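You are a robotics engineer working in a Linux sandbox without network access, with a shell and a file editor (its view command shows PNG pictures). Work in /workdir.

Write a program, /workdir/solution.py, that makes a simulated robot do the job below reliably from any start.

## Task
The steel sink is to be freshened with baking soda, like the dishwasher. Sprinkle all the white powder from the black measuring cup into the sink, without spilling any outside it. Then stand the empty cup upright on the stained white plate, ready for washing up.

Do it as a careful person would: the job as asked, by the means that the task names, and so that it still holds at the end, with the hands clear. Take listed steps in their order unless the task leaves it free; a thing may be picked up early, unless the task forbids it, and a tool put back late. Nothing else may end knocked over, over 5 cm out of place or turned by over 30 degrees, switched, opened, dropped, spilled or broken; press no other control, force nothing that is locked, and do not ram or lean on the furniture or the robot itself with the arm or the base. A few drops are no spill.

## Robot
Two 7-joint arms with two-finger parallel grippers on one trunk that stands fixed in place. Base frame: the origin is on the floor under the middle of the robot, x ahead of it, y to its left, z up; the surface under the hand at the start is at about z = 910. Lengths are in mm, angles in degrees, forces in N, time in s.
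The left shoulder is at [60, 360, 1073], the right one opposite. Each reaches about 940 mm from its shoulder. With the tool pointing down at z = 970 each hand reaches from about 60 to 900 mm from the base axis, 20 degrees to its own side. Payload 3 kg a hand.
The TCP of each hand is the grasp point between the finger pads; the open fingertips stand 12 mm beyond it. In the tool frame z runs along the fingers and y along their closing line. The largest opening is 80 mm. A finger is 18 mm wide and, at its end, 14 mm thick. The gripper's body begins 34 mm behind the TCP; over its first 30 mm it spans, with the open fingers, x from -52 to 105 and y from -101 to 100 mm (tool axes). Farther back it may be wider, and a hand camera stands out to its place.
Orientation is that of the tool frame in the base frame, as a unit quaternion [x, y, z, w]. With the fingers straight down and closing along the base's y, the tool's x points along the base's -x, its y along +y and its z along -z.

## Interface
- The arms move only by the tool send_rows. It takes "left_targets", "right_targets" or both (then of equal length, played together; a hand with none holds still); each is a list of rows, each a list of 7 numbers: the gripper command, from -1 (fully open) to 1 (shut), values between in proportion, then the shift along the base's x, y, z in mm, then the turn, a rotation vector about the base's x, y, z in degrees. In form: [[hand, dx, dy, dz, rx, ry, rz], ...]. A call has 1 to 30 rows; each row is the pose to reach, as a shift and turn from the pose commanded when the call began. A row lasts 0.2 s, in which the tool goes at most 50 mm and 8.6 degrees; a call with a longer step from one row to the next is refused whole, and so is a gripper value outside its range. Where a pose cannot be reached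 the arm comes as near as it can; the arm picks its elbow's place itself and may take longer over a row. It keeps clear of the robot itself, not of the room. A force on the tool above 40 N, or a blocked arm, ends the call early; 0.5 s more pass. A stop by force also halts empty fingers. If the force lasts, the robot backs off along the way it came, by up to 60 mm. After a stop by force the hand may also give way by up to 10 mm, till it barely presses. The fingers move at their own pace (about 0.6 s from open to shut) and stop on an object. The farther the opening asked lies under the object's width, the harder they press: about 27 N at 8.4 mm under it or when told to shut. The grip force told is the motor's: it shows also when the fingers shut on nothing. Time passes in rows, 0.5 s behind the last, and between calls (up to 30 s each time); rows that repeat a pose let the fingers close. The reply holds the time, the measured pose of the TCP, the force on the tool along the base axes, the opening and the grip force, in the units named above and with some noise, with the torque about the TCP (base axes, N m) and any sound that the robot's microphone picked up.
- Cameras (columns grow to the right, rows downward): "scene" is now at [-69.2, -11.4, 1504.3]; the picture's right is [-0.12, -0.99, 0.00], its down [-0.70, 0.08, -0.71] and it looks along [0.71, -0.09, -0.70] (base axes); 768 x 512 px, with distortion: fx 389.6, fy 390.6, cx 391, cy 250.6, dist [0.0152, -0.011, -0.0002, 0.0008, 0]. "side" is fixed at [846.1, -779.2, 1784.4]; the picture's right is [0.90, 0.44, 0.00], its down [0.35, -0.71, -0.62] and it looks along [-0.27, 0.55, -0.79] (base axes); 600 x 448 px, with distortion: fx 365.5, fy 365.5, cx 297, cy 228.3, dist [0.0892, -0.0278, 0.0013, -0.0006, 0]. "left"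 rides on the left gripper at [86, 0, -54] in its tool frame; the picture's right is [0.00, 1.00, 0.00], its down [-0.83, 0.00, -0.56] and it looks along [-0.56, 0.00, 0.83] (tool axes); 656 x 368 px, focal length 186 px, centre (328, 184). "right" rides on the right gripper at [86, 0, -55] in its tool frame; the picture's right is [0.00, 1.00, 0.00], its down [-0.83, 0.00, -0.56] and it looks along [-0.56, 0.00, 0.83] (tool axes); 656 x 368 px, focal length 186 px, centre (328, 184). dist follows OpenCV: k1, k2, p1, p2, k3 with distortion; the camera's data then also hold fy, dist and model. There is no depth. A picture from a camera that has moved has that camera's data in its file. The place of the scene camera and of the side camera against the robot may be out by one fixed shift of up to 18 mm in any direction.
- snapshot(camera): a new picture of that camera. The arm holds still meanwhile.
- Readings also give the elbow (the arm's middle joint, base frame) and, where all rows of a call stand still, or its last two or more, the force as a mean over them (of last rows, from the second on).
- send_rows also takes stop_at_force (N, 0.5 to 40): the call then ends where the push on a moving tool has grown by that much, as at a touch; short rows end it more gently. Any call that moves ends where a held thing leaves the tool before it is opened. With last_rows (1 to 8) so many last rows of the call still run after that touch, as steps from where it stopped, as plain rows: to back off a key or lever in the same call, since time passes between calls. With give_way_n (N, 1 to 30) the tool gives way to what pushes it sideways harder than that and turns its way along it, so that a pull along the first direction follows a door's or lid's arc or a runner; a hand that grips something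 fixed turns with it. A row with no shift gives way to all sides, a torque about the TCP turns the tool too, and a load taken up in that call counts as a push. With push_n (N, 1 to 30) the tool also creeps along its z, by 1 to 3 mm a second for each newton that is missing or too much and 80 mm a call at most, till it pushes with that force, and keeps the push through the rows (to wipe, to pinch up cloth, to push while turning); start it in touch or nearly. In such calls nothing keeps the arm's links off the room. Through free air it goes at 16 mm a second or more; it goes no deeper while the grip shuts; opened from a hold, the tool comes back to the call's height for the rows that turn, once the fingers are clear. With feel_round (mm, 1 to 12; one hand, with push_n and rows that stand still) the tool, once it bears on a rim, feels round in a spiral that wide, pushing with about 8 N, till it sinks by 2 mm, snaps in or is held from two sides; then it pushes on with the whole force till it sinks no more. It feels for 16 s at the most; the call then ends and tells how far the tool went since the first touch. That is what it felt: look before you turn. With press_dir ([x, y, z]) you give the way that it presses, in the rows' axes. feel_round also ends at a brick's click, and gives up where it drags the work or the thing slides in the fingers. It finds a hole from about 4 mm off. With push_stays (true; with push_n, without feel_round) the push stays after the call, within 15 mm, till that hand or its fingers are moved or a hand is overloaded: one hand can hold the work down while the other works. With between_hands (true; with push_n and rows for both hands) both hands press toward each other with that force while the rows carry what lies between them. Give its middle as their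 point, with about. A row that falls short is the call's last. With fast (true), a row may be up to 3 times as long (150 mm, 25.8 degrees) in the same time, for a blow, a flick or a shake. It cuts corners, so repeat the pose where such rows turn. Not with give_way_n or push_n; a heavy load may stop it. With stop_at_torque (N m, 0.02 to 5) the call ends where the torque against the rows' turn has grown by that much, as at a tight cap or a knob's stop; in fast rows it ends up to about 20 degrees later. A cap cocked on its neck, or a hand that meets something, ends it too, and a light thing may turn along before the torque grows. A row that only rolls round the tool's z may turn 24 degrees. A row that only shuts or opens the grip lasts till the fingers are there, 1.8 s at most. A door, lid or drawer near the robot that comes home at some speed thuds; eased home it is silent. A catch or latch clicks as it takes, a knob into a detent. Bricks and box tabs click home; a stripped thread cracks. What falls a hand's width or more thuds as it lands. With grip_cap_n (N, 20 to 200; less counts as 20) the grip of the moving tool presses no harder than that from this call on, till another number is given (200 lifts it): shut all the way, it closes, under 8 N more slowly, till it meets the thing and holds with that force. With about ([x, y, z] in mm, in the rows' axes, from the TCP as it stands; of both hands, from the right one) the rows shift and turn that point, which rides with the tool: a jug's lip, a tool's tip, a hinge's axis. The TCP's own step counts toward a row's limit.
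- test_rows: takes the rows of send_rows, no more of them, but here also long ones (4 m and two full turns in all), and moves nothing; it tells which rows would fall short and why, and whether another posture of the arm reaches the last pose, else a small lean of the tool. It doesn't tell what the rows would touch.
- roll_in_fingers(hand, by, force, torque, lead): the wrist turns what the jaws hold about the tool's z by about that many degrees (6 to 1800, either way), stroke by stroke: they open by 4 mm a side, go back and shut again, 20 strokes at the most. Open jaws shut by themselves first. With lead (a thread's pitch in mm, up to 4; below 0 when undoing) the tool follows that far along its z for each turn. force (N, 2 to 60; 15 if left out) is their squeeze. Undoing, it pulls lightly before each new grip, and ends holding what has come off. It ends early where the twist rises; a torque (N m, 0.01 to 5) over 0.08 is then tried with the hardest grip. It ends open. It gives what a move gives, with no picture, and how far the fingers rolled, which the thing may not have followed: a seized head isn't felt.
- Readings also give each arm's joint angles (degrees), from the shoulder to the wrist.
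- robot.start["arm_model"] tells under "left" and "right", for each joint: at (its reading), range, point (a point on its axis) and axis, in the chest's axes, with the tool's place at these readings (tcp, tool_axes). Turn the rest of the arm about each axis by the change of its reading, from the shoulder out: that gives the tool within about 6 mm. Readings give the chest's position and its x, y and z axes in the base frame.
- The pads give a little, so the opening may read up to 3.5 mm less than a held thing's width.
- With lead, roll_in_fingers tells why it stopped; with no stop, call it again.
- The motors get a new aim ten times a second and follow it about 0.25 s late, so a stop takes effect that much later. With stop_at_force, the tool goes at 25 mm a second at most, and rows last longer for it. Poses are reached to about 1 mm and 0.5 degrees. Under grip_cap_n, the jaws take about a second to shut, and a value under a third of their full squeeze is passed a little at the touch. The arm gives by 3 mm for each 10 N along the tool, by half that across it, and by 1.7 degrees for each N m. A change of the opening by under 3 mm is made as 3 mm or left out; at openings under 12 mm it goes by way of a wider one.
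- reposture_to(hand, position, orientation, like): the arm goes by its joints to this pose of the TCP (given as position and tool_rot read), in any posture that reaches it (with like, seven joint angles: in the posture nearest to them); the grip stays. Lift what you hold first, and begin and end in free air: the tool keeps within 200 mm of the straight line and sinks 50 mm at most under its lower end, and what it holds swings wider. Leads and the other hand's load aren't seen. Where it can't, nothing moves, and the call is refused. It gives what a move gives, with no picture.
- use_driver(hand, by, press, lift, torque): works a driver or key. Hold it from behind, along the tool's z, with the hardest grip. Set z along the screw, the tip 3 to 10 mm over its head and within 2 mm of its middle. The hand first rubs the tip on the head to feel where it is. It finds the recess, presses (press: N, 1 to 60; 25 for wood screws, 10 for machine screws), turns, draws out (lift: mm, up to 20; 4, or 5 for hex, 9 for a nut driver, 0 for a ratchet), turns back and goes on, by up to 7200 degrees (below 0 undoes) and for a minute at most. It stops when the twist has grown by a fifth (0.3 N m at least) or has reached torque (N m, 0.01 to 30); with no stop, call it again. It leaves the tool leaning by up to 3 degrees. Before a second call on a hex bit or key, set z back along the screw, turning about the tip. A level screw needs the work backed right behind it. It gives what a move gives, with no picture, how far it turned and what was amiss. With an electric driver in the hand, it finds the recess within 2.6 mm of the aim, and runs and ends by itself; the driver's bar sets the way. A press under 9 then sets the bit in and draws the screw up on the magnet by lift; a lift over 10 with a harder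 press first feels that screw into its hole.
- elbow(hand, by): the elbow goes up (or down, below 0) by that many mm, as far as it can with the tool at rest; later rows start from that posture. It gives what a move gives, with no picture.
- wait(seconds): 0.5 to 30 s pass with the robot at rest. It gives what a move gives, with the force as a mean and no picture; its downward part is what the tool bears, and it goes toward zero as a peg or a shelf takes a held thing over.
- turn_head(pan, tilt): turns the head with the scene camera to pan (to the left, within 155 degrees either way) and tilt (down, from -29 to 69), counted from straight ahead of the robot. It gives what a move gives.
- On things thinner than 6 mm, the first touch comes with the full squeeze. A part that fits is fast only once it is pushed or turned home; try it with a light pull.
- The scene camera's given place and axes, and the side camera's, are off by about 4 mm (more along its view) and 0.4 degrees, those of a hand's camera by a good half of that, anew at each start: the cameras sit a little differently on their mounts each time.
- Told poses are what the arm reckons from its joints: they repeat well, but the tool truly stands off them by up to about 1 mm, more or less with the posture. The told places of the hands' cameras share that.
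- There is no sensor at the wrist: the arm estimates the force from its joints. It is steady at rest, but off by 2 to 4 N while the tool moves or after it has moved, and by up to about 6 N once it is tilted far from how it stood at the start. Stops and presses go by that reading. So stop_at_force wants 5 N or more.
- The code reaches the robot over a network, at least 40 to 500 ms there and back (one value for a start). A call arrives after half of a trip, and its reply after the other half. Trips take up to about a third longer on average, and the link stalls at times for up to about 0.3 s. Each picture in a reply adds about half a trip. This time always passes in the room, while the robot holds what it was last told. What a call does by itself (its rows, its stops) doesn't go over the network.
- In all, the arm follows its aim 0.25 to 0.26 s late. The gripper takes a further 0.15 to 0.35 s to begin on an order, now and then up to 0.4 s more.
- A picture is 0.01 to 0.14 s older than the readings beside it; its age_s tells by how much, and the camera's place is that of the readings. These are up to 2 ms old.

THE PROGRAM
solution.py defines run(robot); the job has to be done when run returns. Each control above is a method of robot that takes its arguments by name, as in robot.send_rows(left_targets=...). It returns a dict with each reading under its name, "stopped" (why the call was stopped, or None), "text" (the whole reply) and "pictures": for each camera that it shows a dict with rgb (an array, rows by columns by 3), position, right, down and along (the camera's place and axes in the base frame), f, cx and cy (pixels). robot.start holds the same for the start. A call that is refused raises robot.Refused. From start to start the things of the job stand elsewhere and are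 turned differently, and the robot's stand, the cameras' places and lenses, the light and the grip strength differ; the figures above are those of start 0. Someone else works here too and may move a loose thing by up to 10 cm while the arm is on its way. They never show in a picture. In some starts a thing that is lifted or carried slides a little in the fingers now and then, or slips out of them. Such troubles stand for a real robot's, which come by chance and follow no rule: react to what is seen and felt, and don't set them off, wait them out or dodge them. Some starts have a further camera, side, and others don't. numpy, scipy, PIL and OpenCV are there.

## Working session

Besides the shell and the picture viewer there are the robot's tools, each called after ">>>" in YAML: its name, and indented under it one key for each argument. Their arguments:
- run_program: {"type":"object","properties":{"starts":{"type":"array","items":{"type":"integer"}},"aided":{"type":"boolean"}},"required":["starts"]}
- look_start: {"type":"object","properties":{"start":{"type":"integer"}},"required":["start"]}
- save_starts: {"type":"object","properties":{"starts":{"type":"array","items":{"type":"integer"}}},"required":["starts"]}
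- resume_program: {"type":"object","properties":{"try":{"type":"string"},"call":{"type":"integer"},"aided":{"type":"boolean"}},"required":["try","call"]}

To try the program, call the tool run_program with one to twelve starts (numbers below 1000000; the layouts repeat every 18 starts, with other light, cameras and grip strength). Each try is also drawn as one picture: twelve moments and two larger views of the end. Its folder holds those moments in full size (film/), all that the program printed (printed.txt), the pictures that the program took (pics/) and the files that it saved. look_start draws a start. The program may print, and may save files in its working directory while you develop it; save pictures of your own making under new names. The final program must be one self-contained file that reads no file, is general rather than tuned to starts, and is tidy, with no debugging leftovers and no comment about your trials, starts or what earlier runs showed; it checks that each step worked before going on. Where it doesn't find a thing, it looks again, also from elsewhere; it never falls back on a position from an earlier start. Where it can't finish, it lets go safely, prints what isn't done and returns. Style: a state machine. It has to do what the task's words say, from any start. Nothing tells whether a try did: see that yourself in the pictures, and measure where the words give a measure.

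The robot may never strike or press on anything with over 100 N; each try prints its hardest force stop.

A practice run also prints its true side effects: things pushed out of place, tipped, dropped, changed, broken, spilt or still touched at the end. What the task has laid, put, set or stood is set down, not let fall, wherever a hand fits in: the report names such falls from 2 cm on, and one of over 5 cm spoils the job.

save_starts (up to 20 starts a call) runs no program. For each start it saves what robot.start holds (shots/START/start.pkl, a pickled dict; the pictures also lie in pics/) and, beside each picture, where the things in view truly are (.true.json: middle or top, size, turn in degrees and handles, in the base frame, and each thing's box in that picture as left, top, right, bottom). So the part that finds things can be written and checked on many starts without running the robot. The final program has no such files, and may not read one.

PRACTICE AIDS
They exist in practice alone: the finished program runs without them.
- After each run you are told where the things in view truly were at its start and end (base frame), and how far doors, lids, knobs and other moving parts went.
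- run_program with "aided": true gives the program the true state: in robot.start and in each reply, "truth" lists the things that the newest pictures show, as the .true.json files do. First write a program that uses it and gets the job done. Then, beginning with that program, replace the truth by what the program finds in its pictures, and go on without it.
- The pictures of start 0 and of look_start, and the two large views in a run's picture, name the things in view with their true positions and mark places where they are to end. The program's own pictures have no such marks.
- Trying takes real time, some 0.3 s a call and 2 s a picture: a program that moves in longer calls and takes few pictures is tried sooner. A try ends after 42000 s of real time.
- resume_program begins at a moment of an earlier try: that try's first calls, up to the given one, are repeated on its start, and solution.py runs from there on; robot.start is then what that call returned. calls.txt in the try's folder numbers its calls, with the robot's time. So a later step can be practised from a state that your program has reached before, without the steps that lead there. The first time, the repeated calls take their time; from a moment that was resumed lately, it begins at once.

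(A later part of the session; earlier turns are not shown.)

View /workdir/pics/m_scene0.png

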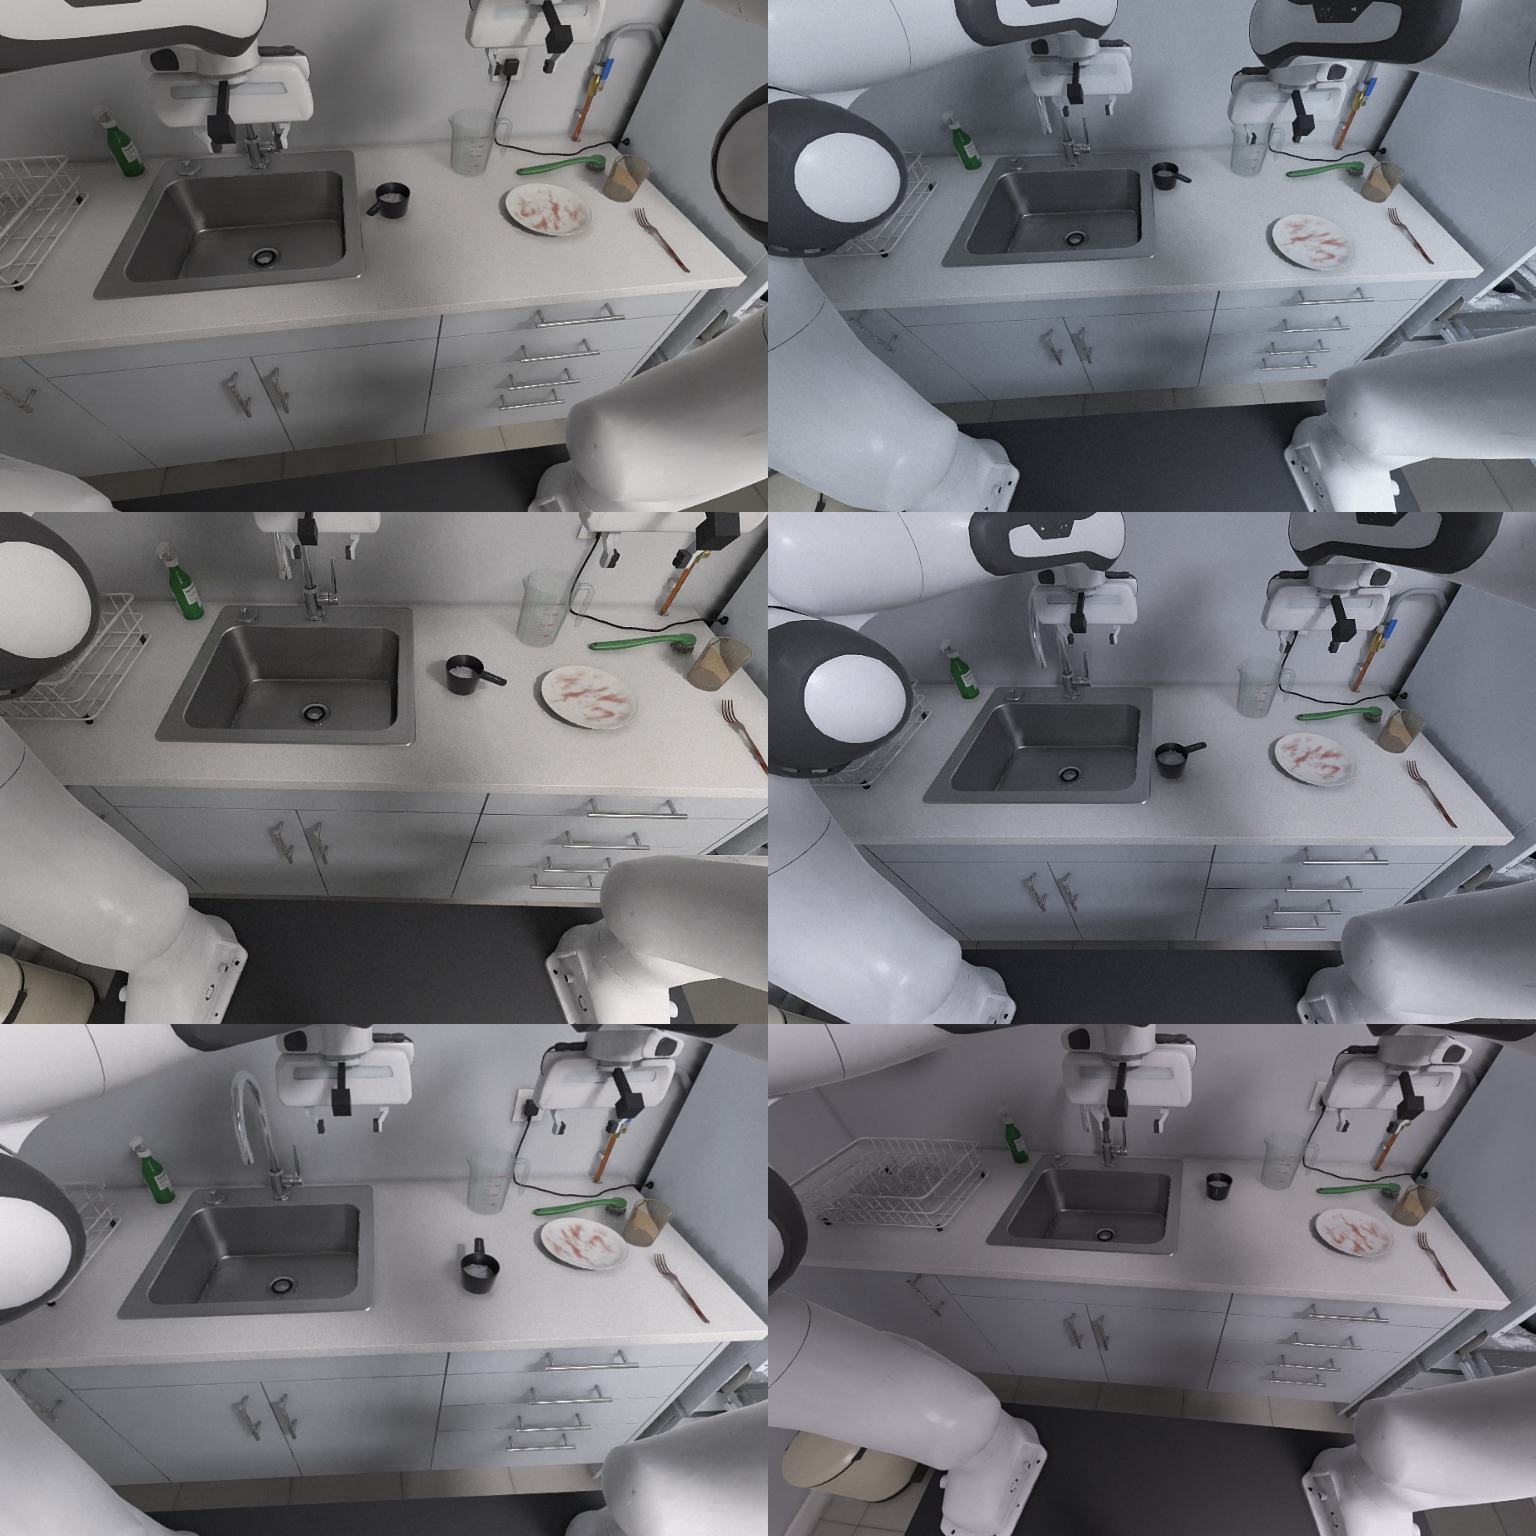

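View /workdir/pics/m_scene1.png

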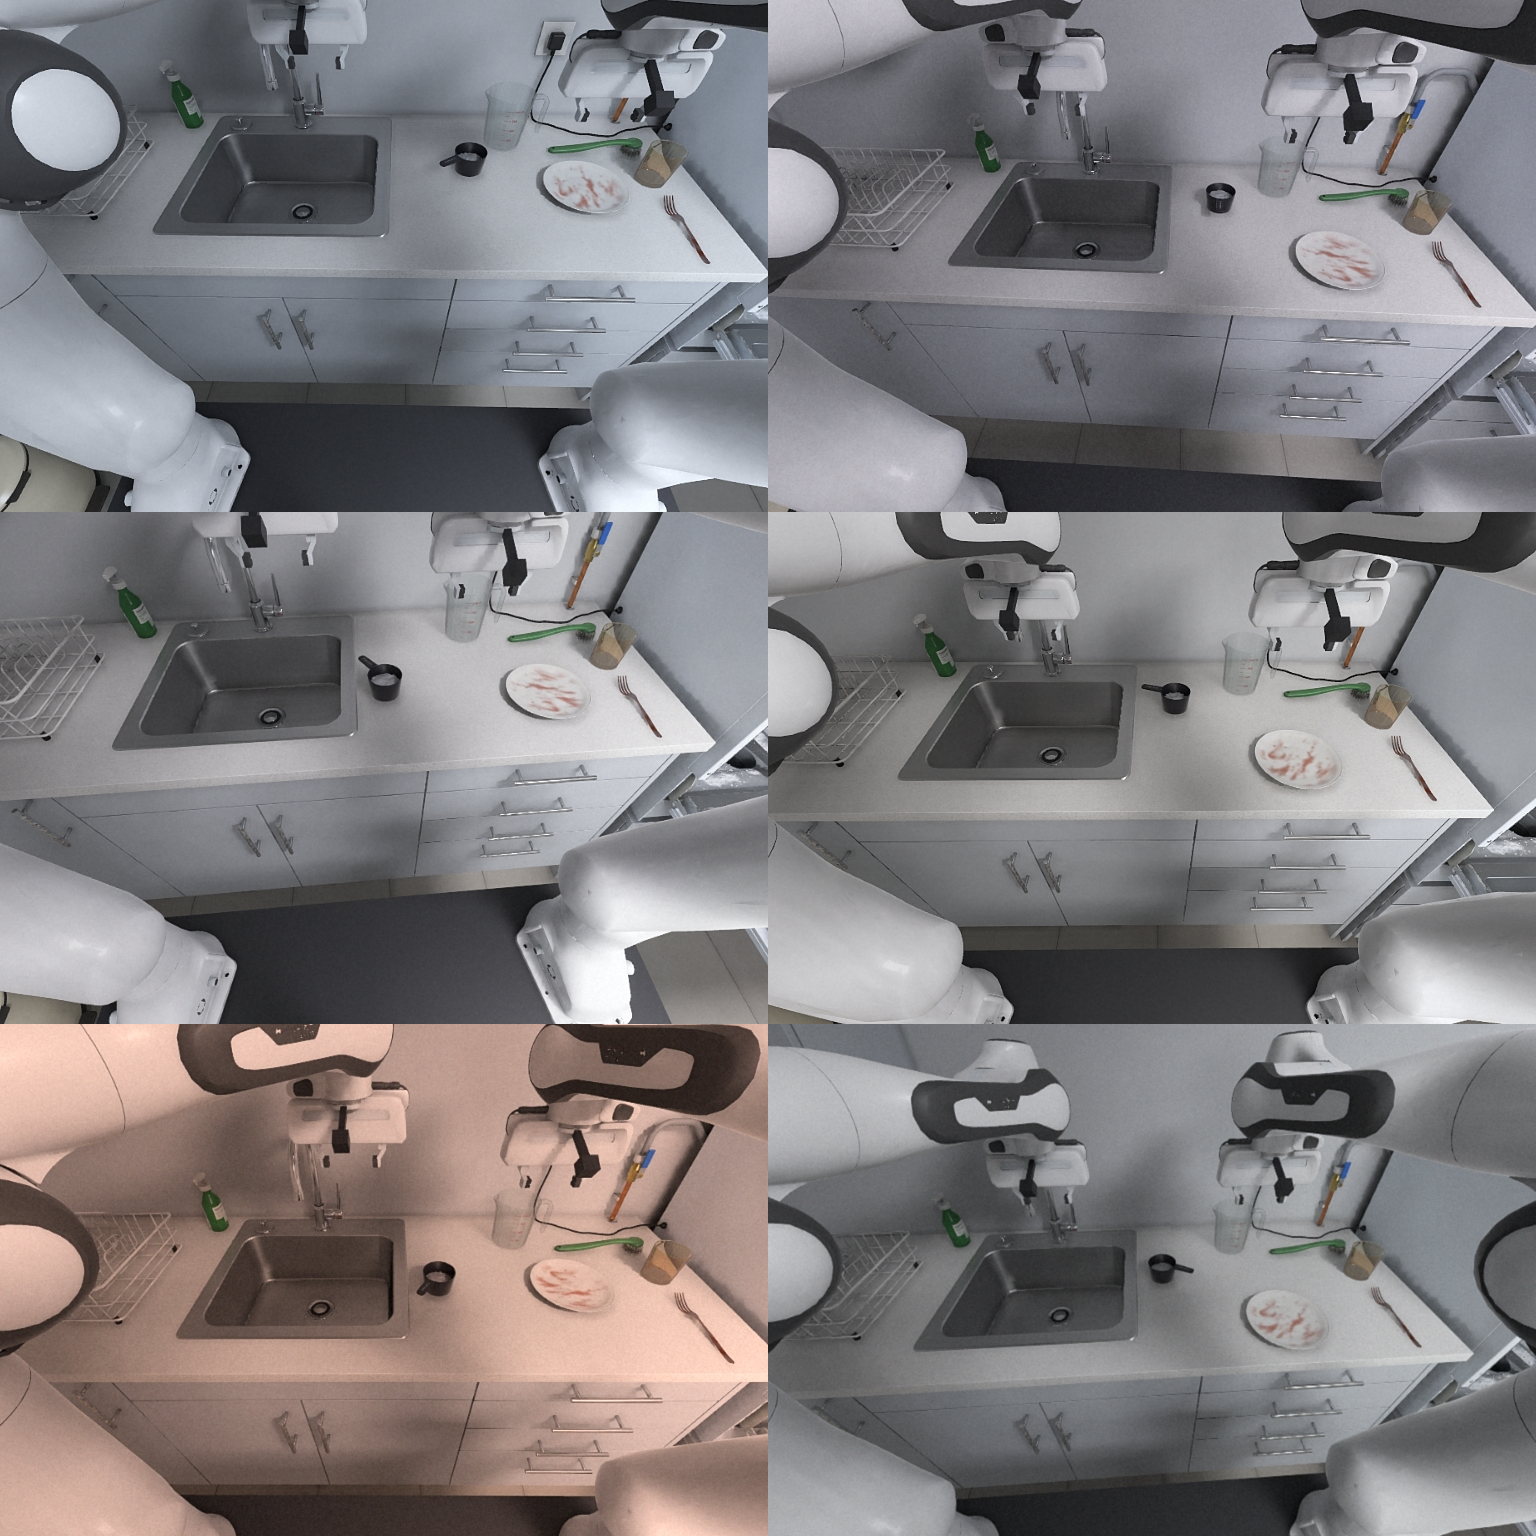

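View /workdir/pics/m_scene2.png

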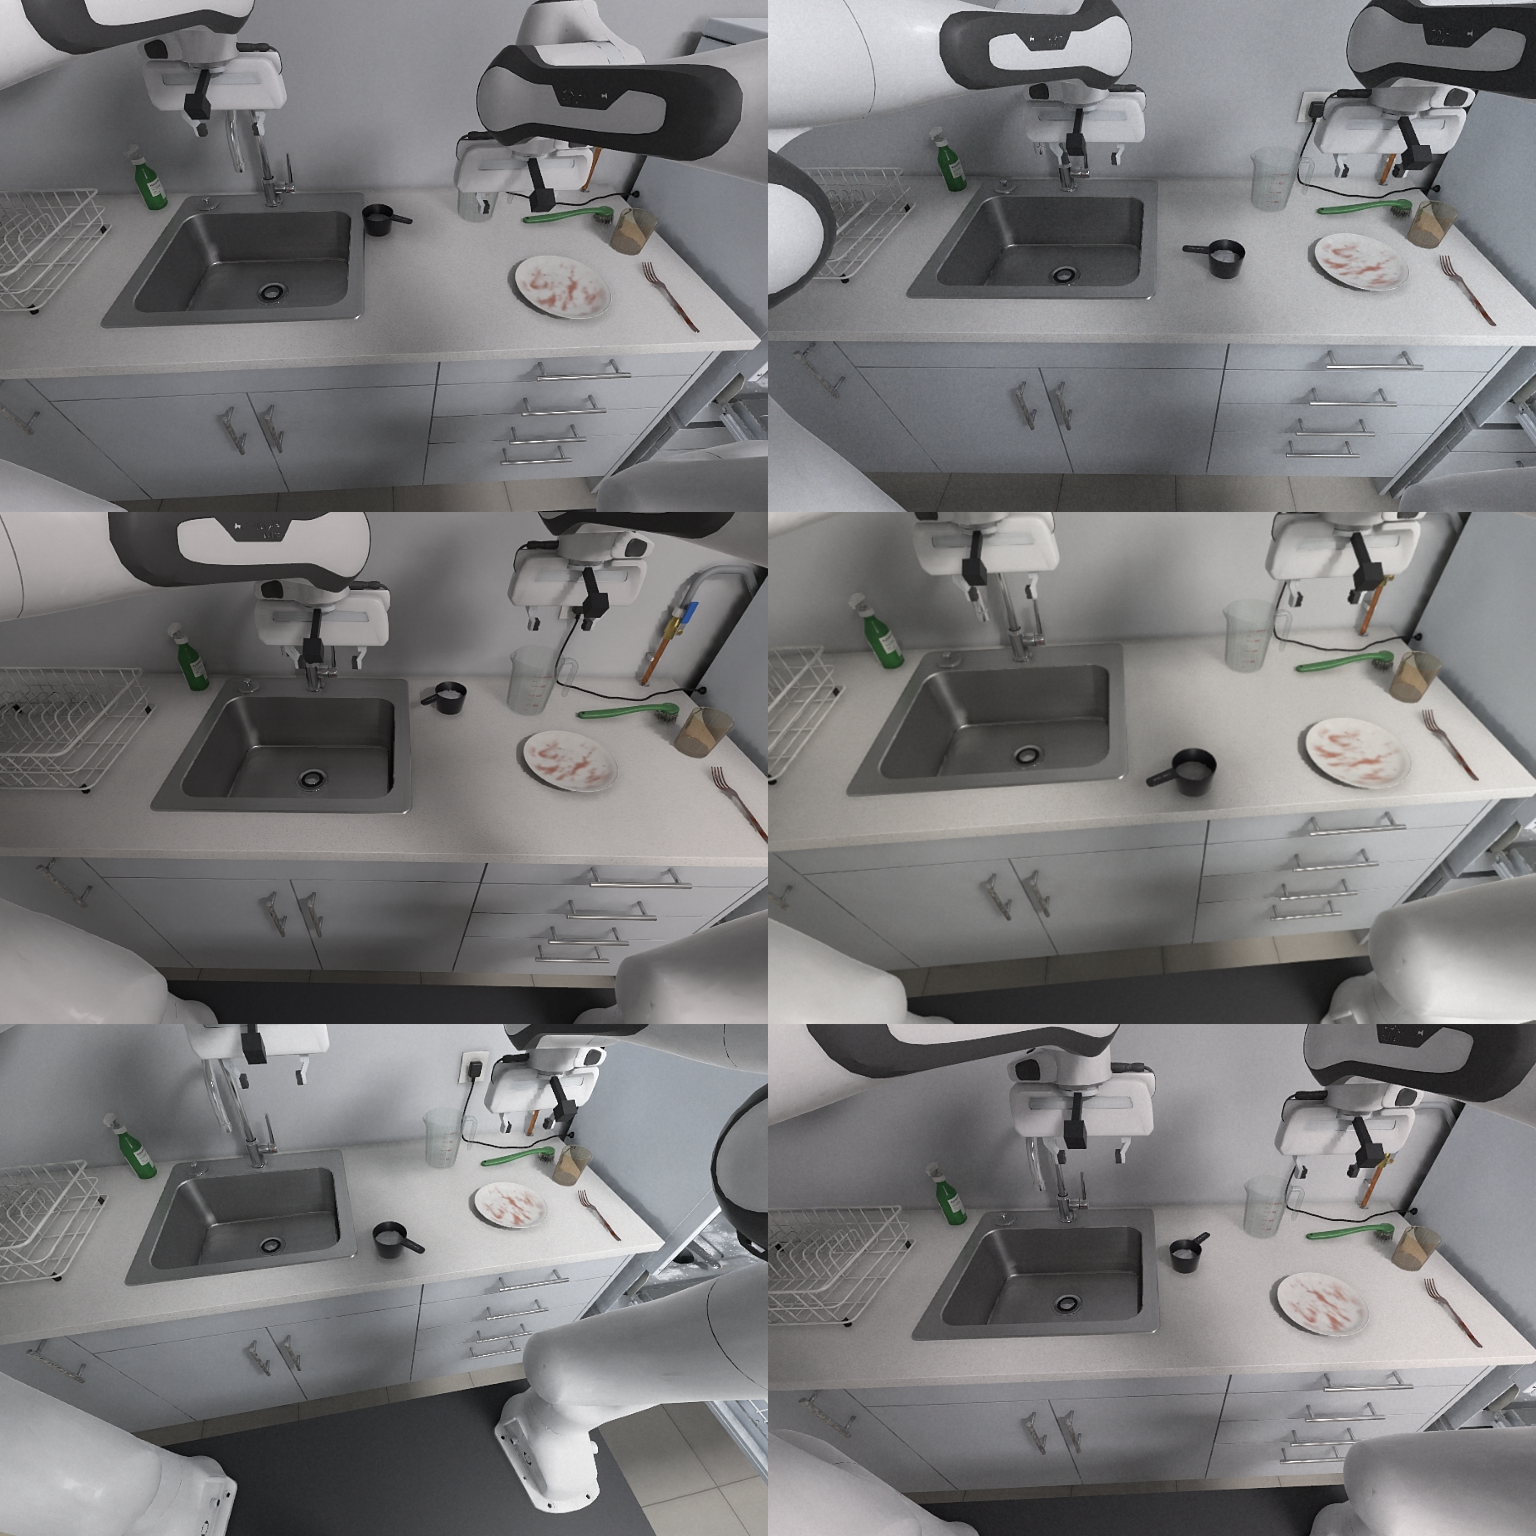

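```bash
mkdir -p /workdir/dev; cd /workdir; cat > dev/base.py <<'EOF'
import numpy as np, cv2, pickle
from scipy.spatial.transform import Rotation as Rot

DOWN = Rot.from_quat([0, 1, 0, 0])
def rz(a): return Rot.from_euler('z', a, degrees=True)
def ry(a): return Rot.from_euler('y', a, degrees=True)
def rx(a): return Rot.from_euler('x', a, degrees=True)
def tool(az, lean):
    "fingers down, leaning by lean toward azimuth az"
    return rz(az) * ry(-lean) * DOWN

class Arm:
    def __init__(s, robot, hand):
        s.r, s.h, s.last, s.grip = robot, hand, robot.start, -1
    @property
    def p(s): return np.array(s.last[s.h + '_position'], float)
    @property
    def R(s): return Rot.from_quat(s.last[s.h + '_tool_rot'])
    def rows(s, poses, step=45, turn=8):
        p0, R0 = s.p, s.R
        out = []; p, R = p0, R0
        for q, Q in poses:
            q = np.array(q, float)
            rv = (Q * R.inv()).as_rotvec()
            n = max(1, int(np.ceil(max(np.linalg.norm(q - p) / step, np.degrees(np.linalg.norm(rv)) / turn))))
            for i in range(1, n + 1):
                out.append((p + (q - p) * i / n, Rot.from_rotvec(rv * i / n) * R))
            p, R = q, Q
        return out
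    def go(s, poses, step=45, turn=8, **kw):
        path = s.rows(poses, step, turn)
        while path:
            p0, R0 = s.p, s.R
            part, path = path[:20], path[20:]
            rows = [[s.grip, *(p - p0), *np.degrees((R * R0.inv()).as_rotvec())] for p, R in part]
            s.last = s.r.send_rows(**{s.h + '_targets': [[float(v) for v in r] for r in rows]}, **kw)
            if s.last['stopped']:
                print('stopped', s.last['stopped']); break
        print('at', s.last['time_s'], s.p.round(1), 'err', np.linalg.norm(s.p - poses[-1][0]).round(1), np.degrees((s.R * poses[-1][1].inv()).magnitude()).round(1), s.last[s.h + '_joint angles'], s.last[s.h + '_contact_force'], s.last[s.h + '_gripper_width'])
        return s.last
    def set_grip(s, g, n=5, **kw):
        s.grip = g
        s.last = s.r.send_rows(**{s.h + '_targets': [[g, 0, 0, 0, 0, 0, 0]] * n}, **kw)
        print('grip', s.last[s.h + '_gripper_width'], s.last[s.h + '_grasp_force'], s.last[s.h + '_contact_force'])

def thing(rep, name):
    t = rep['truth']
    t = t['things'] if isinstance(t, dict) else t
    return [a for a in t if a['name'] == name][0]
EOF
cat > dev/e1.py <<'EOF'
def run(robot):
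    print(type(robot.start['truth']), [a for a in dir(robot) if not a.startswith('_')])
    cup = thing(robot.start, 'measuring cup')
    yaw = cup['yaw']; h = np.array([np.cos(np.radians(yaw)), np.sin(np.radians(yaw)), 0])
    c = np.array(cup['centre']) - 29.5 * h; c[2] = 965
    L = Arm(robot, 'left'); A = Arm(robot, 'right')
    L.go([([450, 480, 1300], L.R)])
    print(L.last['text']); print(list(L.last['pictures']), list(L.last))
    A.last = L.last
    shots = []
    def look(az, lean, back, aim):
        R = tool(az, lean)
        cam = R.apply([86, 0, -55]); along = R.apply([-0.56, 0, 0.83])
        p = aim - along * back - cam
        A.go([(p, R)])
        s = robot.snapshot(camera='right')
        shots.append(s)
    look(0, -20, 250, c)
    look(0, -20, 160, c)
    look(50, -20, 160, c + 30 * h)
    look(50, 10, 170, c + 30 * h)
    look(50, 35, 200, c + 30 * h)
    look(20, 40, 200, c + 30 * h)
    print(shots[-1]['text'])
    pickle.dump(shots, open('shots.pkl', 'wb'))
EOF
cat dev/base.py dev/e1.py > solution.py
```

```text
(no output)
```

>>> run_program:
  starts: [0]
  aided: true

```text
start 0: the program ran to its end; ended at 15 s after 13 calls; force stops 0; side effects: none; picture: runs/002_start0/film.png
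truly, at the start (base frame, mm): measuring cup middle [660.0, -98.0, 938.0], turned 140.0 degrees; sink bowl middle [696.0, 235.0, 752.0], turned -90.0 degrees; used side plate middle [625.0, -485.0, 920.0], turned -24.0 degrees; tap spout middle [852.0, 235.0, 1182.0], turned to 0.0 degrees (shut 0.0, open 60.0); measuring jug middle [850.0, -365.0, 982.0], turned -90.0 degrees
truly, at the end (base frame, mm): measuring cup middle [660.0, -98.0, 938.0], turned 140.0 degrees; sink bowl middle [696.0, 235.0, 752.0], turned -90.0 degrees; used side plate middle [625.0, -485.0, 920.0], turned -24.0 degrees; measuring jug middle [850.0, -365.0, 982.0], turned -90.0 degrees; top drawer middle [627.0, -494.0, 787.0], slid to 0.0 (shut 0.0, open 475.0)
truly, parts that move: tap spout turns from 0 (shut) to 60 (open) degrees: 0 at the start, 0 to 0 on the way, 0 at the end; tap lever turns from 0 (shut) to 40 (open) degrees: 0 at the start, 0 to 0 on the way, 0 at the end; top drawer slides from 0 (shut) to 475 (open) mm: 0 at the start, 0 to 0 on the way, 0 at the end
<class 'list'> ['Refused', 'start']
at 2.4 [ 449.9  480.8 1300.9] err 1.2 0.2 [6.0, -26.0, -16.9, 109.8, -7.2, 95.1, -10.0] [1.3, -0.4, 2.1] 80.1
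time_s: 2.4
left_position: [449.9, 480.8, 1300.9]
left_tool_rot: [0.0, 1.0, -0.001, 0.001]
left_contact_force: [1.3, -0.4, 2.1]
left_moment: [-0.04, 0.23, -0.13]
left_gripper_width: 80.1
left_grasp_force: 0.0
left_joint angles: [6.0, -26.0, -16.9, 109.8, -7.2, 95.1, -10.0]
left_elbow: [-4.8, 391.0, 1392.0]
right_position: [571.1, -314.7, 1279.8]
right_tool_rot: [0.0, 1.0, 0.001, 0.0]
right_contact_force: [-0.6, -0.3, 0.6]
right_moment: [0.11, 0.01, -0.09]
right_gripper_width: 80.1
right_grasp_force: 0.1
right_joint angles: [3.3, -7.1, 1.6, 96.0, 0.3, 91.1, 4.9]
right_elbow: [102.9, -355.1, 1397.3]
left joints allow a turn about the tool's z of: [270.0, -140.0]
chest position: [0.2, -0.3, 1073.1]
chest axes: [[1.0, 0.0001, 0.0], [-0.0001, 1.0, 0.0002], [0.0, -0.0002, 1.0]]
head pan, tilt: [-6.9, 44.5]
[] ['stopped', 'text', 'time_s', 'left_position', 'left_tool_rot', 'left_contact_force', 'left_moment', 'left_gripper_width', 'left_grasp_force', 'left_joint angles', 'left_elbow', 'right_position', 'right_tool_rot', 'right_contact_force', 'right_moment', 'right_gripper_width', 'right_grasp_force', 'right_joint angles', 'right_elbow', "left joints allow a turn about the tool's z of", 'chest position', 'chest axes', 'head pan, tilt', 'truth', 'pictures']
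at 5.1 [ 683.7 -117.2 1127.8] err 1.1 0.2 [14.7, 41.8, 8.6, 46.4, 1.8, 110.6, 22.4] [1.5, -0.5, 0.1] 80.1
at 6.5 [ 705.5 -118.1 1040. ] err 1.4 0.1 [14.1, 45.0, 8.0, 54.0, 1.4, 100.1, 20.8] [0.6, 0.8, 1.7] 80.1
at 9.4 [ 675.   -78.3 1036.9] err 2.9 0.2 [19.2, 40.1, 12.5, 63.1, -14.6, 96.4, -18.9] [1.0, -0.8, 0.4] 80.1
at 10.9 [ 644.7 -116.  1048.8] err 0.8 0.5 [6.0, 11.8, 16.6, 109.8, 1.2, 50.0, -28.8] [1.6, -0.1, -0.4] 80.1
at 12.6 [ 604.7 -163.3 1040.9] err 0.6 0.4 [0.8, -1.6, 19.0, 133.8, 48.5, 23.5, -71.1] [2.4, -3.4, 2.1] 80.1
at 14.4 [ 573.2 -129.3 1033.3] err 0.8 0.2 [-20.9, -4.3, 44.1, 145.8, -7.9, -2.6, 12.3] [3.5, -2.3, 3.1] 80.1
taken
```

```bash
cd /workdir; ls -R runs/002_start0 | head -60; cat runs/002_start0/calls.txt | cut -c1-200; python3 -c "
import cv2,numpy as np,glob
fs=sorted(glob.glob('runs/002_start0/pics/*right.png'))[-6:]
ims=[cv2.resize(cv2.imread(f)[60:310,178:478],None,fx=2,fy=2,interpolation=cv2.INTER_CUBIC) for f in fs]
cv2.imwrite('pics/a.png',np.vstack([np.hstack(ims[:3]),np.hstack(ims[3:])]))
"
```

```text
runs/002_start0:
calls.txt
film
film.png
pics
printed.txt
shots.pkl
solution.py

runs/002_start0/film:
00_0s.png
01_0s.png
02_5s.png
03_5s.png
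04_5s.png
05_5s.png
06_11s.png
07_11s.png
08_11s.png
09_11s.png
10_15s.png
11_15s.png

runs/002_start0/pics:
000_left.json
000_left.png
000_right.json
000_right.png
000_scene.json
000_scene.png
000_side.json
000_side.png
004_right.json
004_right.png
006_right.json
006_right.png
008_right.json
008_right.png
011_right.json
011_right.png
013_right.json
013_right.png
015_right.json
015_right.png
1 2.4 s send_rows
2 5.1 s send_rows
3 5.2 s snapshot
4 6.5 s send_rows
5 6.6 s snapshot
6 9.4 s send_rows
7 9.5 s snapshot
8 10.9 s send_rows
9 11.1 s snapshot
10 12.6 s send_rows
11 12.7 s snapshot
12 14.4 s send_rows
13 14.5 s snapshot
```

View /workdir/pics/a.png

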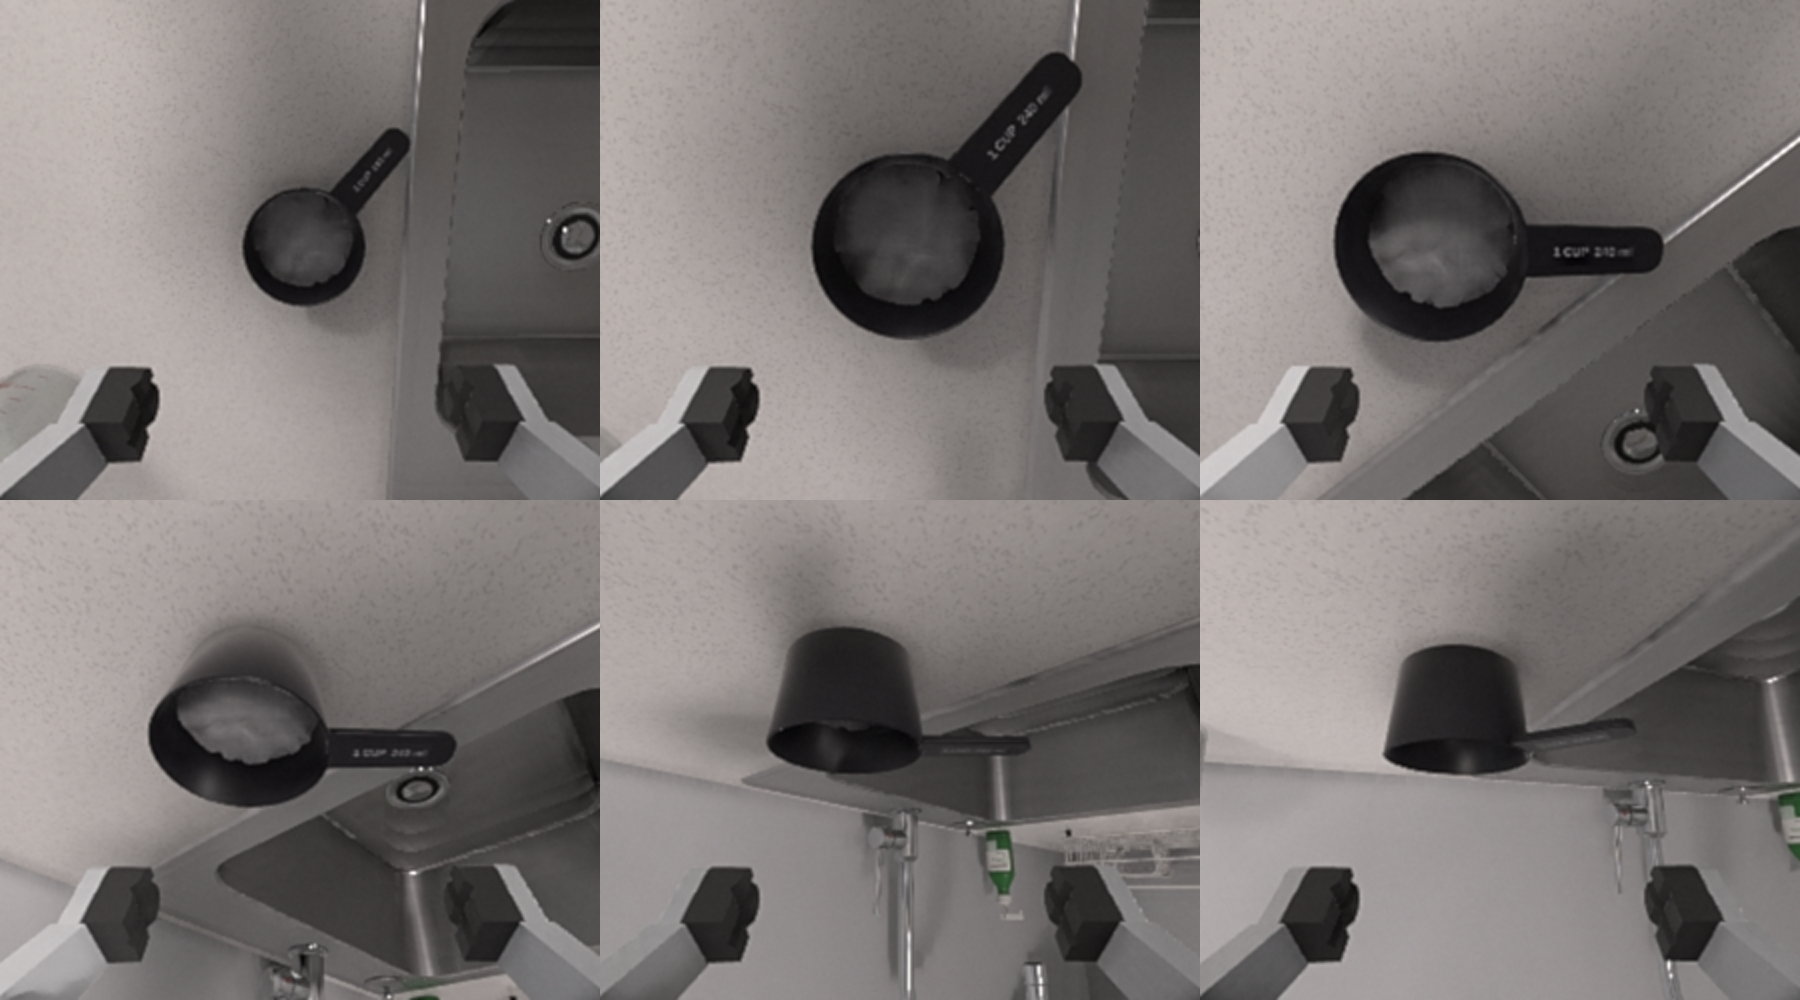

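```bash
cd /workdir; cat > dev/kin.py <<'EOF'
import numpy as np, pickle
from scipy.spatial.transform import Rotation as Rot
S=pickle.load(open('/workdir/shots/0/start.pkl','rb'))
class Kin:
    def __init__(s,hand):
        m=S['arm_model'][hand]; s.at=np.array(m['at']); s.rng=np.array(m['range']); s.pt=np.array(m['point'])+[0,0,1073]
        s.ax=np.array(m['axis']); s.ax/=np.linalg.norm(s.ax,axis=1)[:,None]; s.tcp=np.array(m['tcp'])+[0,0,1073]; s.T=Rot.from_matrix(np.array(m['tool_axes']).T).as_matrix()
    def fk(s,q):
        R=np.eye(3); t=np.zeros(3); P=[];A=[]
        for i in range(7):
            P.append(R@s.pt[i]+t); A.append(R@s.ax[i])
            Ri=Rot.from_rotvec(s.ax[i]*np.radians(q[i]-s.at[i])).as_matrix()
            t=R@(s.pt[i]-Ri@s.pt[i])+t; R=R@Ri
        return R@s.tcp+t,R@s.T,np.array(P),np.array(A)
    def ik(s,p,R,q,it=60,pull=0.02):
        q=np.array(q,float); Rm=R.as_matrix(); mid=s.rng.mean(1); half=(s.rng[:,1]-s.rng[:,0])/2
        for k in range(it):
            x,X,P,A=s.fk(q)
            e=np.r_[(p-x)/300,Rot.from_matrix(Rm@X.T).as_rotvec()]
            J=np.vstack([np.cross(A,x-P).T/300,A.T])
            Ji=J.T@np.linalg.inv(J@J.T+1e-3*np.eye(6))
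            dq=Ji@e
            u=(q-mid)/half
            if k<it-8: dq+=(np.eye(7)-Ji@J)@(-pull*5*u**5)
            dq*=min(1,0.2/max(1e-9,abs(dq).max()))
            q=np.clip(q+np.degrees(dq),s.rng[:,0],s.rng[:,1])
        x,X,P,A=s.fk(q)
        return q,np.linalg.norm(p-x),np.degrees(Rot.from_matrix(Rm@X.T).magnitude()),P
EOF
cat > dev/k1.py <<'EOF'
from kin import *
from base import *
K=Kin('right')
print(K.fk([14.7, 41.8, 8.6, 46.4, 1.8, 110.6, 22.4])[0])
def follow(poses,q):
    x,X,_,_=K.fk(q); X=Rot.from_matrix(X)
    for p,R in poses:
        p=np.array(p,float); rv=(R*X.inv()).as_rotvec(); n=int(max(np.linalg.norm(p-x)/40,np.degrees(np.linalg.norm(rv))/10))+1
        for i in range(1,n+1):
            q,e,a,P=K.ik(x+(p-x)*i/n,Rot.from_rotvec(rv*i/n)*X,q,it=14)
        x,X=p,R
        print(p.round(),q.round(),round(e,1),round(a,1),'elbow',P[3].round(),'wrist',P[5].round())
    return q
for az in (30,60,90):
  for lean in (45,):
    print('az',az,'lean',lean)
    roll=lambda a:Rot.from_euler('z',a,degrees=True)
    d=np.array([np.cos(np.radians(az)),np.sin(np.radians(az)),0])
    h=np.array([600,-100,962])-70*d
    s=np.array([620,200,1030])-70*d
    q=follow([([550,-200,1150],tool(az+60,0)),([550,-200,1150],tool(az+150,0)),(h,tool(az,lean)*roll(-180)),(s,tool(az,lean)*roll(-180)),(s,tool(az,70)*roll(-90)),(s,tool(az,85)*roll(0)),(s,tool(az,70)*roll(-90)),(s,tool(az,lean)*roll(-180)),(np.array([560,-420,975])-70*d,tool(az,lean)*roll(-180))],K.at)
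EOF
cd dev; python3 k1.py
```

```text
[ 684.07580326 -117.17045019 1128.06450124]
az 30 lean 45
[ 550. -200. 1150.] [ 14.  -8.   4. 116.   1.  72. -72.] 0.0 0.0 elbow [  94. -346. 1398.] wrist [ 466. -227. 1357.]
[ 550. -200. 1150.] [  20.   -8.   -2.  116.   -0.   72. -162.] 0.0 0.0 elbow [  95. -350. 1398.] wrist [ 467. -228. 1357.]
[ 539. -135.  962.] [ 145.  -11. -118.  154.   11.  -25. -199.] 0.0 0.0 elbow [ 183. -358. 1376.] wrist [ 347. -213. 1050.]
[ 559.  165. 1030.] [ 164.  -30. -125.  115.   76.  -33. -209.] 325.7 63.1 elbow [ 269. -350. 1324.] wrist [ 497.  -90. 1137.]
[ 559.  165. 1030.] [ 164.  -49. -117.  117.   36.  -33. -144.] 192.5 19.4 elbow [ 334. -362. 1251.] wrist [ 462.  -46. 1057.]
[ 559.  165. 1030.] [ 164.  -75. -103.  117.    9.  -33.  -70.] 55.0 34.6 elbow [ 381. -368. 1135.] wrist [ 413.    7. 1026.]
[ 559.  165. 1030.] [ 164.  -45. -121.  119.   37.  -33. -138.] 222.4 21.2 elbow [ 323. -362. 1267.] wrist [ 462.  -66. 1049.]
[ 559.  165. 1030.] [ 164.  -30. -125.  115.   76.  -33. -209.] 326.2 63.0 elbow [ 269. -350. 1324.] wrist [ 497.  -90. 1137.]
[ 499. -455.  975.] [  55.  -61.  -93.  156.  -73.   18. -188.] 0.0 0.0 elbow [ -34. -635. 1223.] wrist [ 313. -548. 1060.]
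az 60 lean 45
[ 550. -200. 1150.] [  16.   -8.    2.  116.    0.   72. -102.] 0.0 0.0 elbow [  94. -347. 1398.] wrist [ 466. -227. 1357.]
[ 550. -200. 1150.] [  24.   -8.   -6.  116.   -1.   72. -191.] 0.0 0.0 elbow [  96. -353. 1398.] wrist [ 467. -228. 1357.]
[ 565. -161.  962.] [ 112.  -42. -104.  144.  -44.    1. -202.] 0.0 0.0 elbow [ 218. -541. 1294.] wrist [ 435. -321. 1051.]
[ 585.  139. 1030.] [ 158.  -57. -106.  106.  -82.   26. -151.] 0.0 0.0 elbow [ 347. -391. 1227.] wrist [ 522.  -56. 1122.]
[ 585.  139. 1030.] [ 152.  -85.  -96.  106. -137.   21.  -35.] 0.0 0.0 elbow [ 377. -435. 1095.] wrist [ 541.  -80. 1053.]
[ 585.  139. 1030.] [ 152.  -99.  -91.  103. -164.   17.   66.] 7.0 0.5 elbow [ 374. -434. 1023.] wrist [ 551.  -83. 1020.]
[ 585.  139. 1030.] [ 154.  -74. -101.  103. -141.   15.  -21.] 0.0 0.0 elbow [ 373. -420. 1147.] wrist [ 553.  -80. 1071.]
[ 585.  139. 1030.] [ 156.  -64. -100.  106.  -89.   32. -150.] 0.0 0.0 elbow [ 359. -405. 1197.] wrist [ 523.  -56. 1123.]
[ 525. -481.  975.] [  63.  -99.  -87.  139.  -68.   67. -209.] 10.0 13.8 elbow [  -8. -676. 1028.] wrist [ 376. -616. 1081.]
az 90 lean 45
[ 550. -200. 1150.] [  18.   -8.    0.  116.    0.   72. -132.] 0.0 0.0 elbow [  95. -348. 1398.] wrist [ 466. -227. 1357.]
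[ 550. -200. 1150.] [  42.   -9.  -22.  116.   -3.   72. -209.] 0.0 10.2 elbow [ 101. -365. 1397.] wrist [ 468. -231. 1357.]
[ 600. -170.  962.] [ 111.  -99.  -87.  123.  -71.   63. -209.] 6.2 11.7 elbow [ 249. -623. 1028.] wrist [ 541. -364. 1071.]
[ 620.  130. 1030.] [ 156.  -82.  -90.   95.  -64.   47. -206.] 0.0 0.0 elbow [ 380. -410. 1116.] wrist [ 581.  -72. 1121.]
[ 620.  130. 1030.] [ 153.  -80.  -98.  105.  -30.   16. -147.] 0.0 0.0 elbow [ 376. -430. 1115.] wrist [ 547.  -81. 1055.]
[ 620.  130. 1030.] [ 153.  -80.  -96.  106.   23.   12. -107.] 0.0 0.0 elbow [ 376. -430. 1118.] wrist [ 536.  -74. 1073.]
[ 620.  130. 1030.] [ 154.  -74. -100.  106.  -15.   14. -157.] 0.0 0.0 elbow [ 372. -424. 1143.] wrist [ 539.  -76. 1068.]
[ 620.  130. 1030.] [ 156.  -80.  -92.   95.  -61.   45. -207.] 0.0 0.0 elbow [ 379. -409. 1125.] wrist [ 580.  -72. 1121.]
[ 560. -490.  975.] [  81.  -99.  -77.  118.  -62.   91. -209.] 22.8 39.4 elbow [  90. -684. 1042.] wrist [ 468. -648. 1141.]
```

```bash
cd /workdir; cat > dev/e2.py <<'EOF'
def run(robot):
    cup = thing(robot.start, 'measuring cup'); sink = thing(robot.start, 'sink bowl')
    yaw = cup['yaw']; h = np.array([np.cos(np.radians(yaw)), np.sin(np.radians(yaw)), 0])
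    c = np.array(cup['centre']) - 29.5 * h; c[2] = 962
    L = Arm(robot, 'left'); A = Arm(robot, 'right')
    L.go([([300, 600, 1300], L.R)])
    A.last = L.last
    shots = []
    def snap(*cams):
        for cam in cams: shots.append(robot.snapshot(camera=cam))
    g = c + 62 * h; g[2] = 960
    A.grip = -0.3
    A.go([(g + [0, 0, 130], tool(70, 0)), (g + [0, 0, 100], tool(yaw, 0))])
    snap('right')
    A.go([(g, tool(yaw, 0))], step=20)
    snap('right')
    A.set_grip(1)
    snap('right')
    A.go([(g + [0, 0, 30], tool(yaw, 0))], step=10)
    snap('right')
    print(thing(A.last, 'measuring cup'))
    lip = np.array([sink['centre'][0] - 70, sink['centre'][1] - 70, 0])
    def pose(th, z):
        R = tool(90, th)
        return (lip + [0, 0, z] - R.apply([102, 0, -5]), R)
    A.go([pose(0, 1030)], step=30, turn=6)
    snap('right', 'scene')
    for th in (30, 50, 70, 80, 90, 100, 110, 120, 130):
        A.go([pose(t, 1030) for t in (th-10, th - 5, th)][(0 if th < 80 else 1):], step=30, turn=4)
        print(th, A.last['right_elbow'], A.last.get('sound'))
        A.last = robot.wait(seconds=1)
        snap('right', 'scene')
        print(thing(shots[-1], 'measuring cup'))
    pickle.dump(shots, open('shots.pkl', 'wb'))
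EOF
cat dev/base.py dev/e2.py > solution.py
```

```text
(no output)
```

>>> run_program:
  starts: [0]
  aided: true

```text
start 0: the program ran to its end; ended at 48 s after 48 calls; force stops 0; side effects: measuring cup tipped; measuring cup is still touched; picture: runs/003_start0/film.png
truly, at the start (base frame, mm): measuring cup middle [660.0, -98.0, 938.0], turned 140.0 degrees; sink bowl middle [696.0, 235.0, 752.0], turned -90.0 degrees; used side plate middle [625.0, -485.0, 920.0], turned -24.0 degrees; tap spout middle [852.0, 235.0, 1182.0], turned to 0.0 degrees (shut 0.0, open 60.0); measuring jug middle [850.0, -365.0, 982.0], turned -90.0 degrees
truly, at the end (base frame, mm): measuring cup middle [626.0, 141.0, 1102.0], turned -90.0 degrees; sink bowl middle [696.0, 235.0, 752.0], turned -90.0 degrees; used side plate middle [625.0, -485.0, 920.0], turned -24.0 degrees; tap spout middle [852.0, 235.0, 1182.0], turned to 0.0 degrees (shut 0.0, open 60.0); tap lever middle [930.0, 175.0, 982.0], turned to 0.0 degrees (shut 0.0, open 40.0)
truly, parts that move: tap spout turns from 0 (shut) to 60 (open) degrees: 0 at the start, 0 to 0 on the way, 0 at the end; tap lever turns from 0 (shut) to 40 (open) degrees: 0 at the start, 0 to 0 on the way, 0 at the end; washing-up liquid dispenser pump slides from 0 (shut) to 13 (open) mm: -0 at the start, -0 to -0 on the way, -0 at the end
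231.2, 1274.1] None
{'name': 'measuring cup', 'centre': [626.0, 230.0, 1066.0], 'size': [140.0, 81.0, 55.0], 'yaw': 90.0, 'tilt': 50, 'foot_top_z': [995.0, 1138.0], 'handles': [[626.0, 241.0, 1117.0]]}
at 26.5 [ 625.9  204.6 1123.7] err 0.5 0.2 [2.8, 39.2, 49.5, 87.1, 56.1, 30.1, -98.9] [1.5, -2.2, -0.2] 22.2
70 [297.9, -285.0, 1284.2] None
{'name': 'measuring cup', 'centre': [626.0, 215.0, 1086.0], 'size': [140.0, 81.0, 55.0], 'yaw': 90.0, 'tilt': 70, 'foot_top_z': [1011.0, 1162.0], 'handles': [[626.0, 207.0, 1138.0]]}
at 29.8 [ 625.4  188.1 1130.1] err 0.9 0.4 [-5.2, 41.5, 57.3, 90.4, 68.9, 31.3, -114.5] [0.4, -1.6, -0.8] 22.2
80 [308.0, -313.1, 1280.0] None
{'name': 'measuring cup', 'centre': [626.0, 204.0, 1095.0], 'size': [140.0, 81.0, 55.0], 'yaw': 94.0, 'tilt': 80, 'foot_top_z': [1021.0, 1169.0], 'handles': [[626.0, 188.0, 1144.0]]}
at 33.1 [ 625.   170.8 1132.7] err 1.5 0.2 [-12.6, 46.2, 64.3, 93.2, 78.5, 34.9, -127.6] [1.0, -2.8, -1.6] 21.9
90 [323.0, -343.0, 1266.1] None
{'name': 'measuring cup', 'centre': [626.0, 192.0, 1101.0], 'size': [140.0, 81.0, 55.0], 'yaw': -113.0, 'tilt': 90, 'foot_top_z': [1031.0, 1171.0], 'handles': [[626.0, 168.0, 1147.0]]}
at 36.4 [ 626.1  152.5 1130.9] err 0.5 0.5 [-17.9, 51.7, 68.3, 95.5, 84.4, 40.6, -137.6] [2.9, -2.7, -1.4] 21.9
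100 [337.0, -369.1, 1244.8] None
{'name': 'measuring cup', 'centre': [626.0, 180.0, 1104.0], 'size': [140.0, 81.0, 55.0], 'yaw': -89.0, 'tilt': 100, 'foot_top_z': [1030.0, 1177.0], 'handles': [[627.0, 148.0, 1145.0]]}
at 39.7 [ 626.3  135.1 1128.4] err 0.9 0.4 [-21.7, 57.9, 70.8, 97.4, 88.4, 47.4, -146.9] [4.6, -3.0, -1.3] 21.9
110 [350.9, -391.8, 1218.0] None
{'name': 'measuring cup', 'centre': [627.0, 167.0, 1106.0], 'size': [140.0, 81.0, 55.0], 'yaw': -91.0, 'tilt': 110, 'foot_top_z': [1031.0, 1181.0], 'handles': [[626.0, 128.0, 1141.0]]}
at 43.1 [ 625.4  118.2 1120. ] err 1.0 0.3 [-23.8, 64.4, 71.3, 98.3, 88.8, 55.6, -152.4] [3.2, -2.5, -2.2] 21.9
120 [363.1, -407.9, 1185.9] None
{'name': 'measuring cup', 'centre': [626.0, 153.0, 1104.0], 'size': [140.0, 81.0, 55.0], 'yaw': -91.0, 'tilt': 120, 'foot_top_z': [1030.0, 1179.0], 'handles': [[625.0, 109.0, 1132.0]]}
at 46.4 [ 625.4  103.1 1111.9] err 0.8 0.2 [-24.3, 71.0, 71.0, 97.5, 87.9, 64.0, -155.6] [3.7, -1.8, -0.9] 21.9
130 [371.9, -415.1, 1150.9] None
{'name': 'measuring cup', 'centre': [626.0, 141.0, 1102.0], 'size': [140.0, 81.0, 55.0], 'yaw': -90.0, 'tilt': 130, 'foot_top_z': [1031.0, 1173.0], 'handles': [[626.0, 93.0, 1122.0]]}
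```

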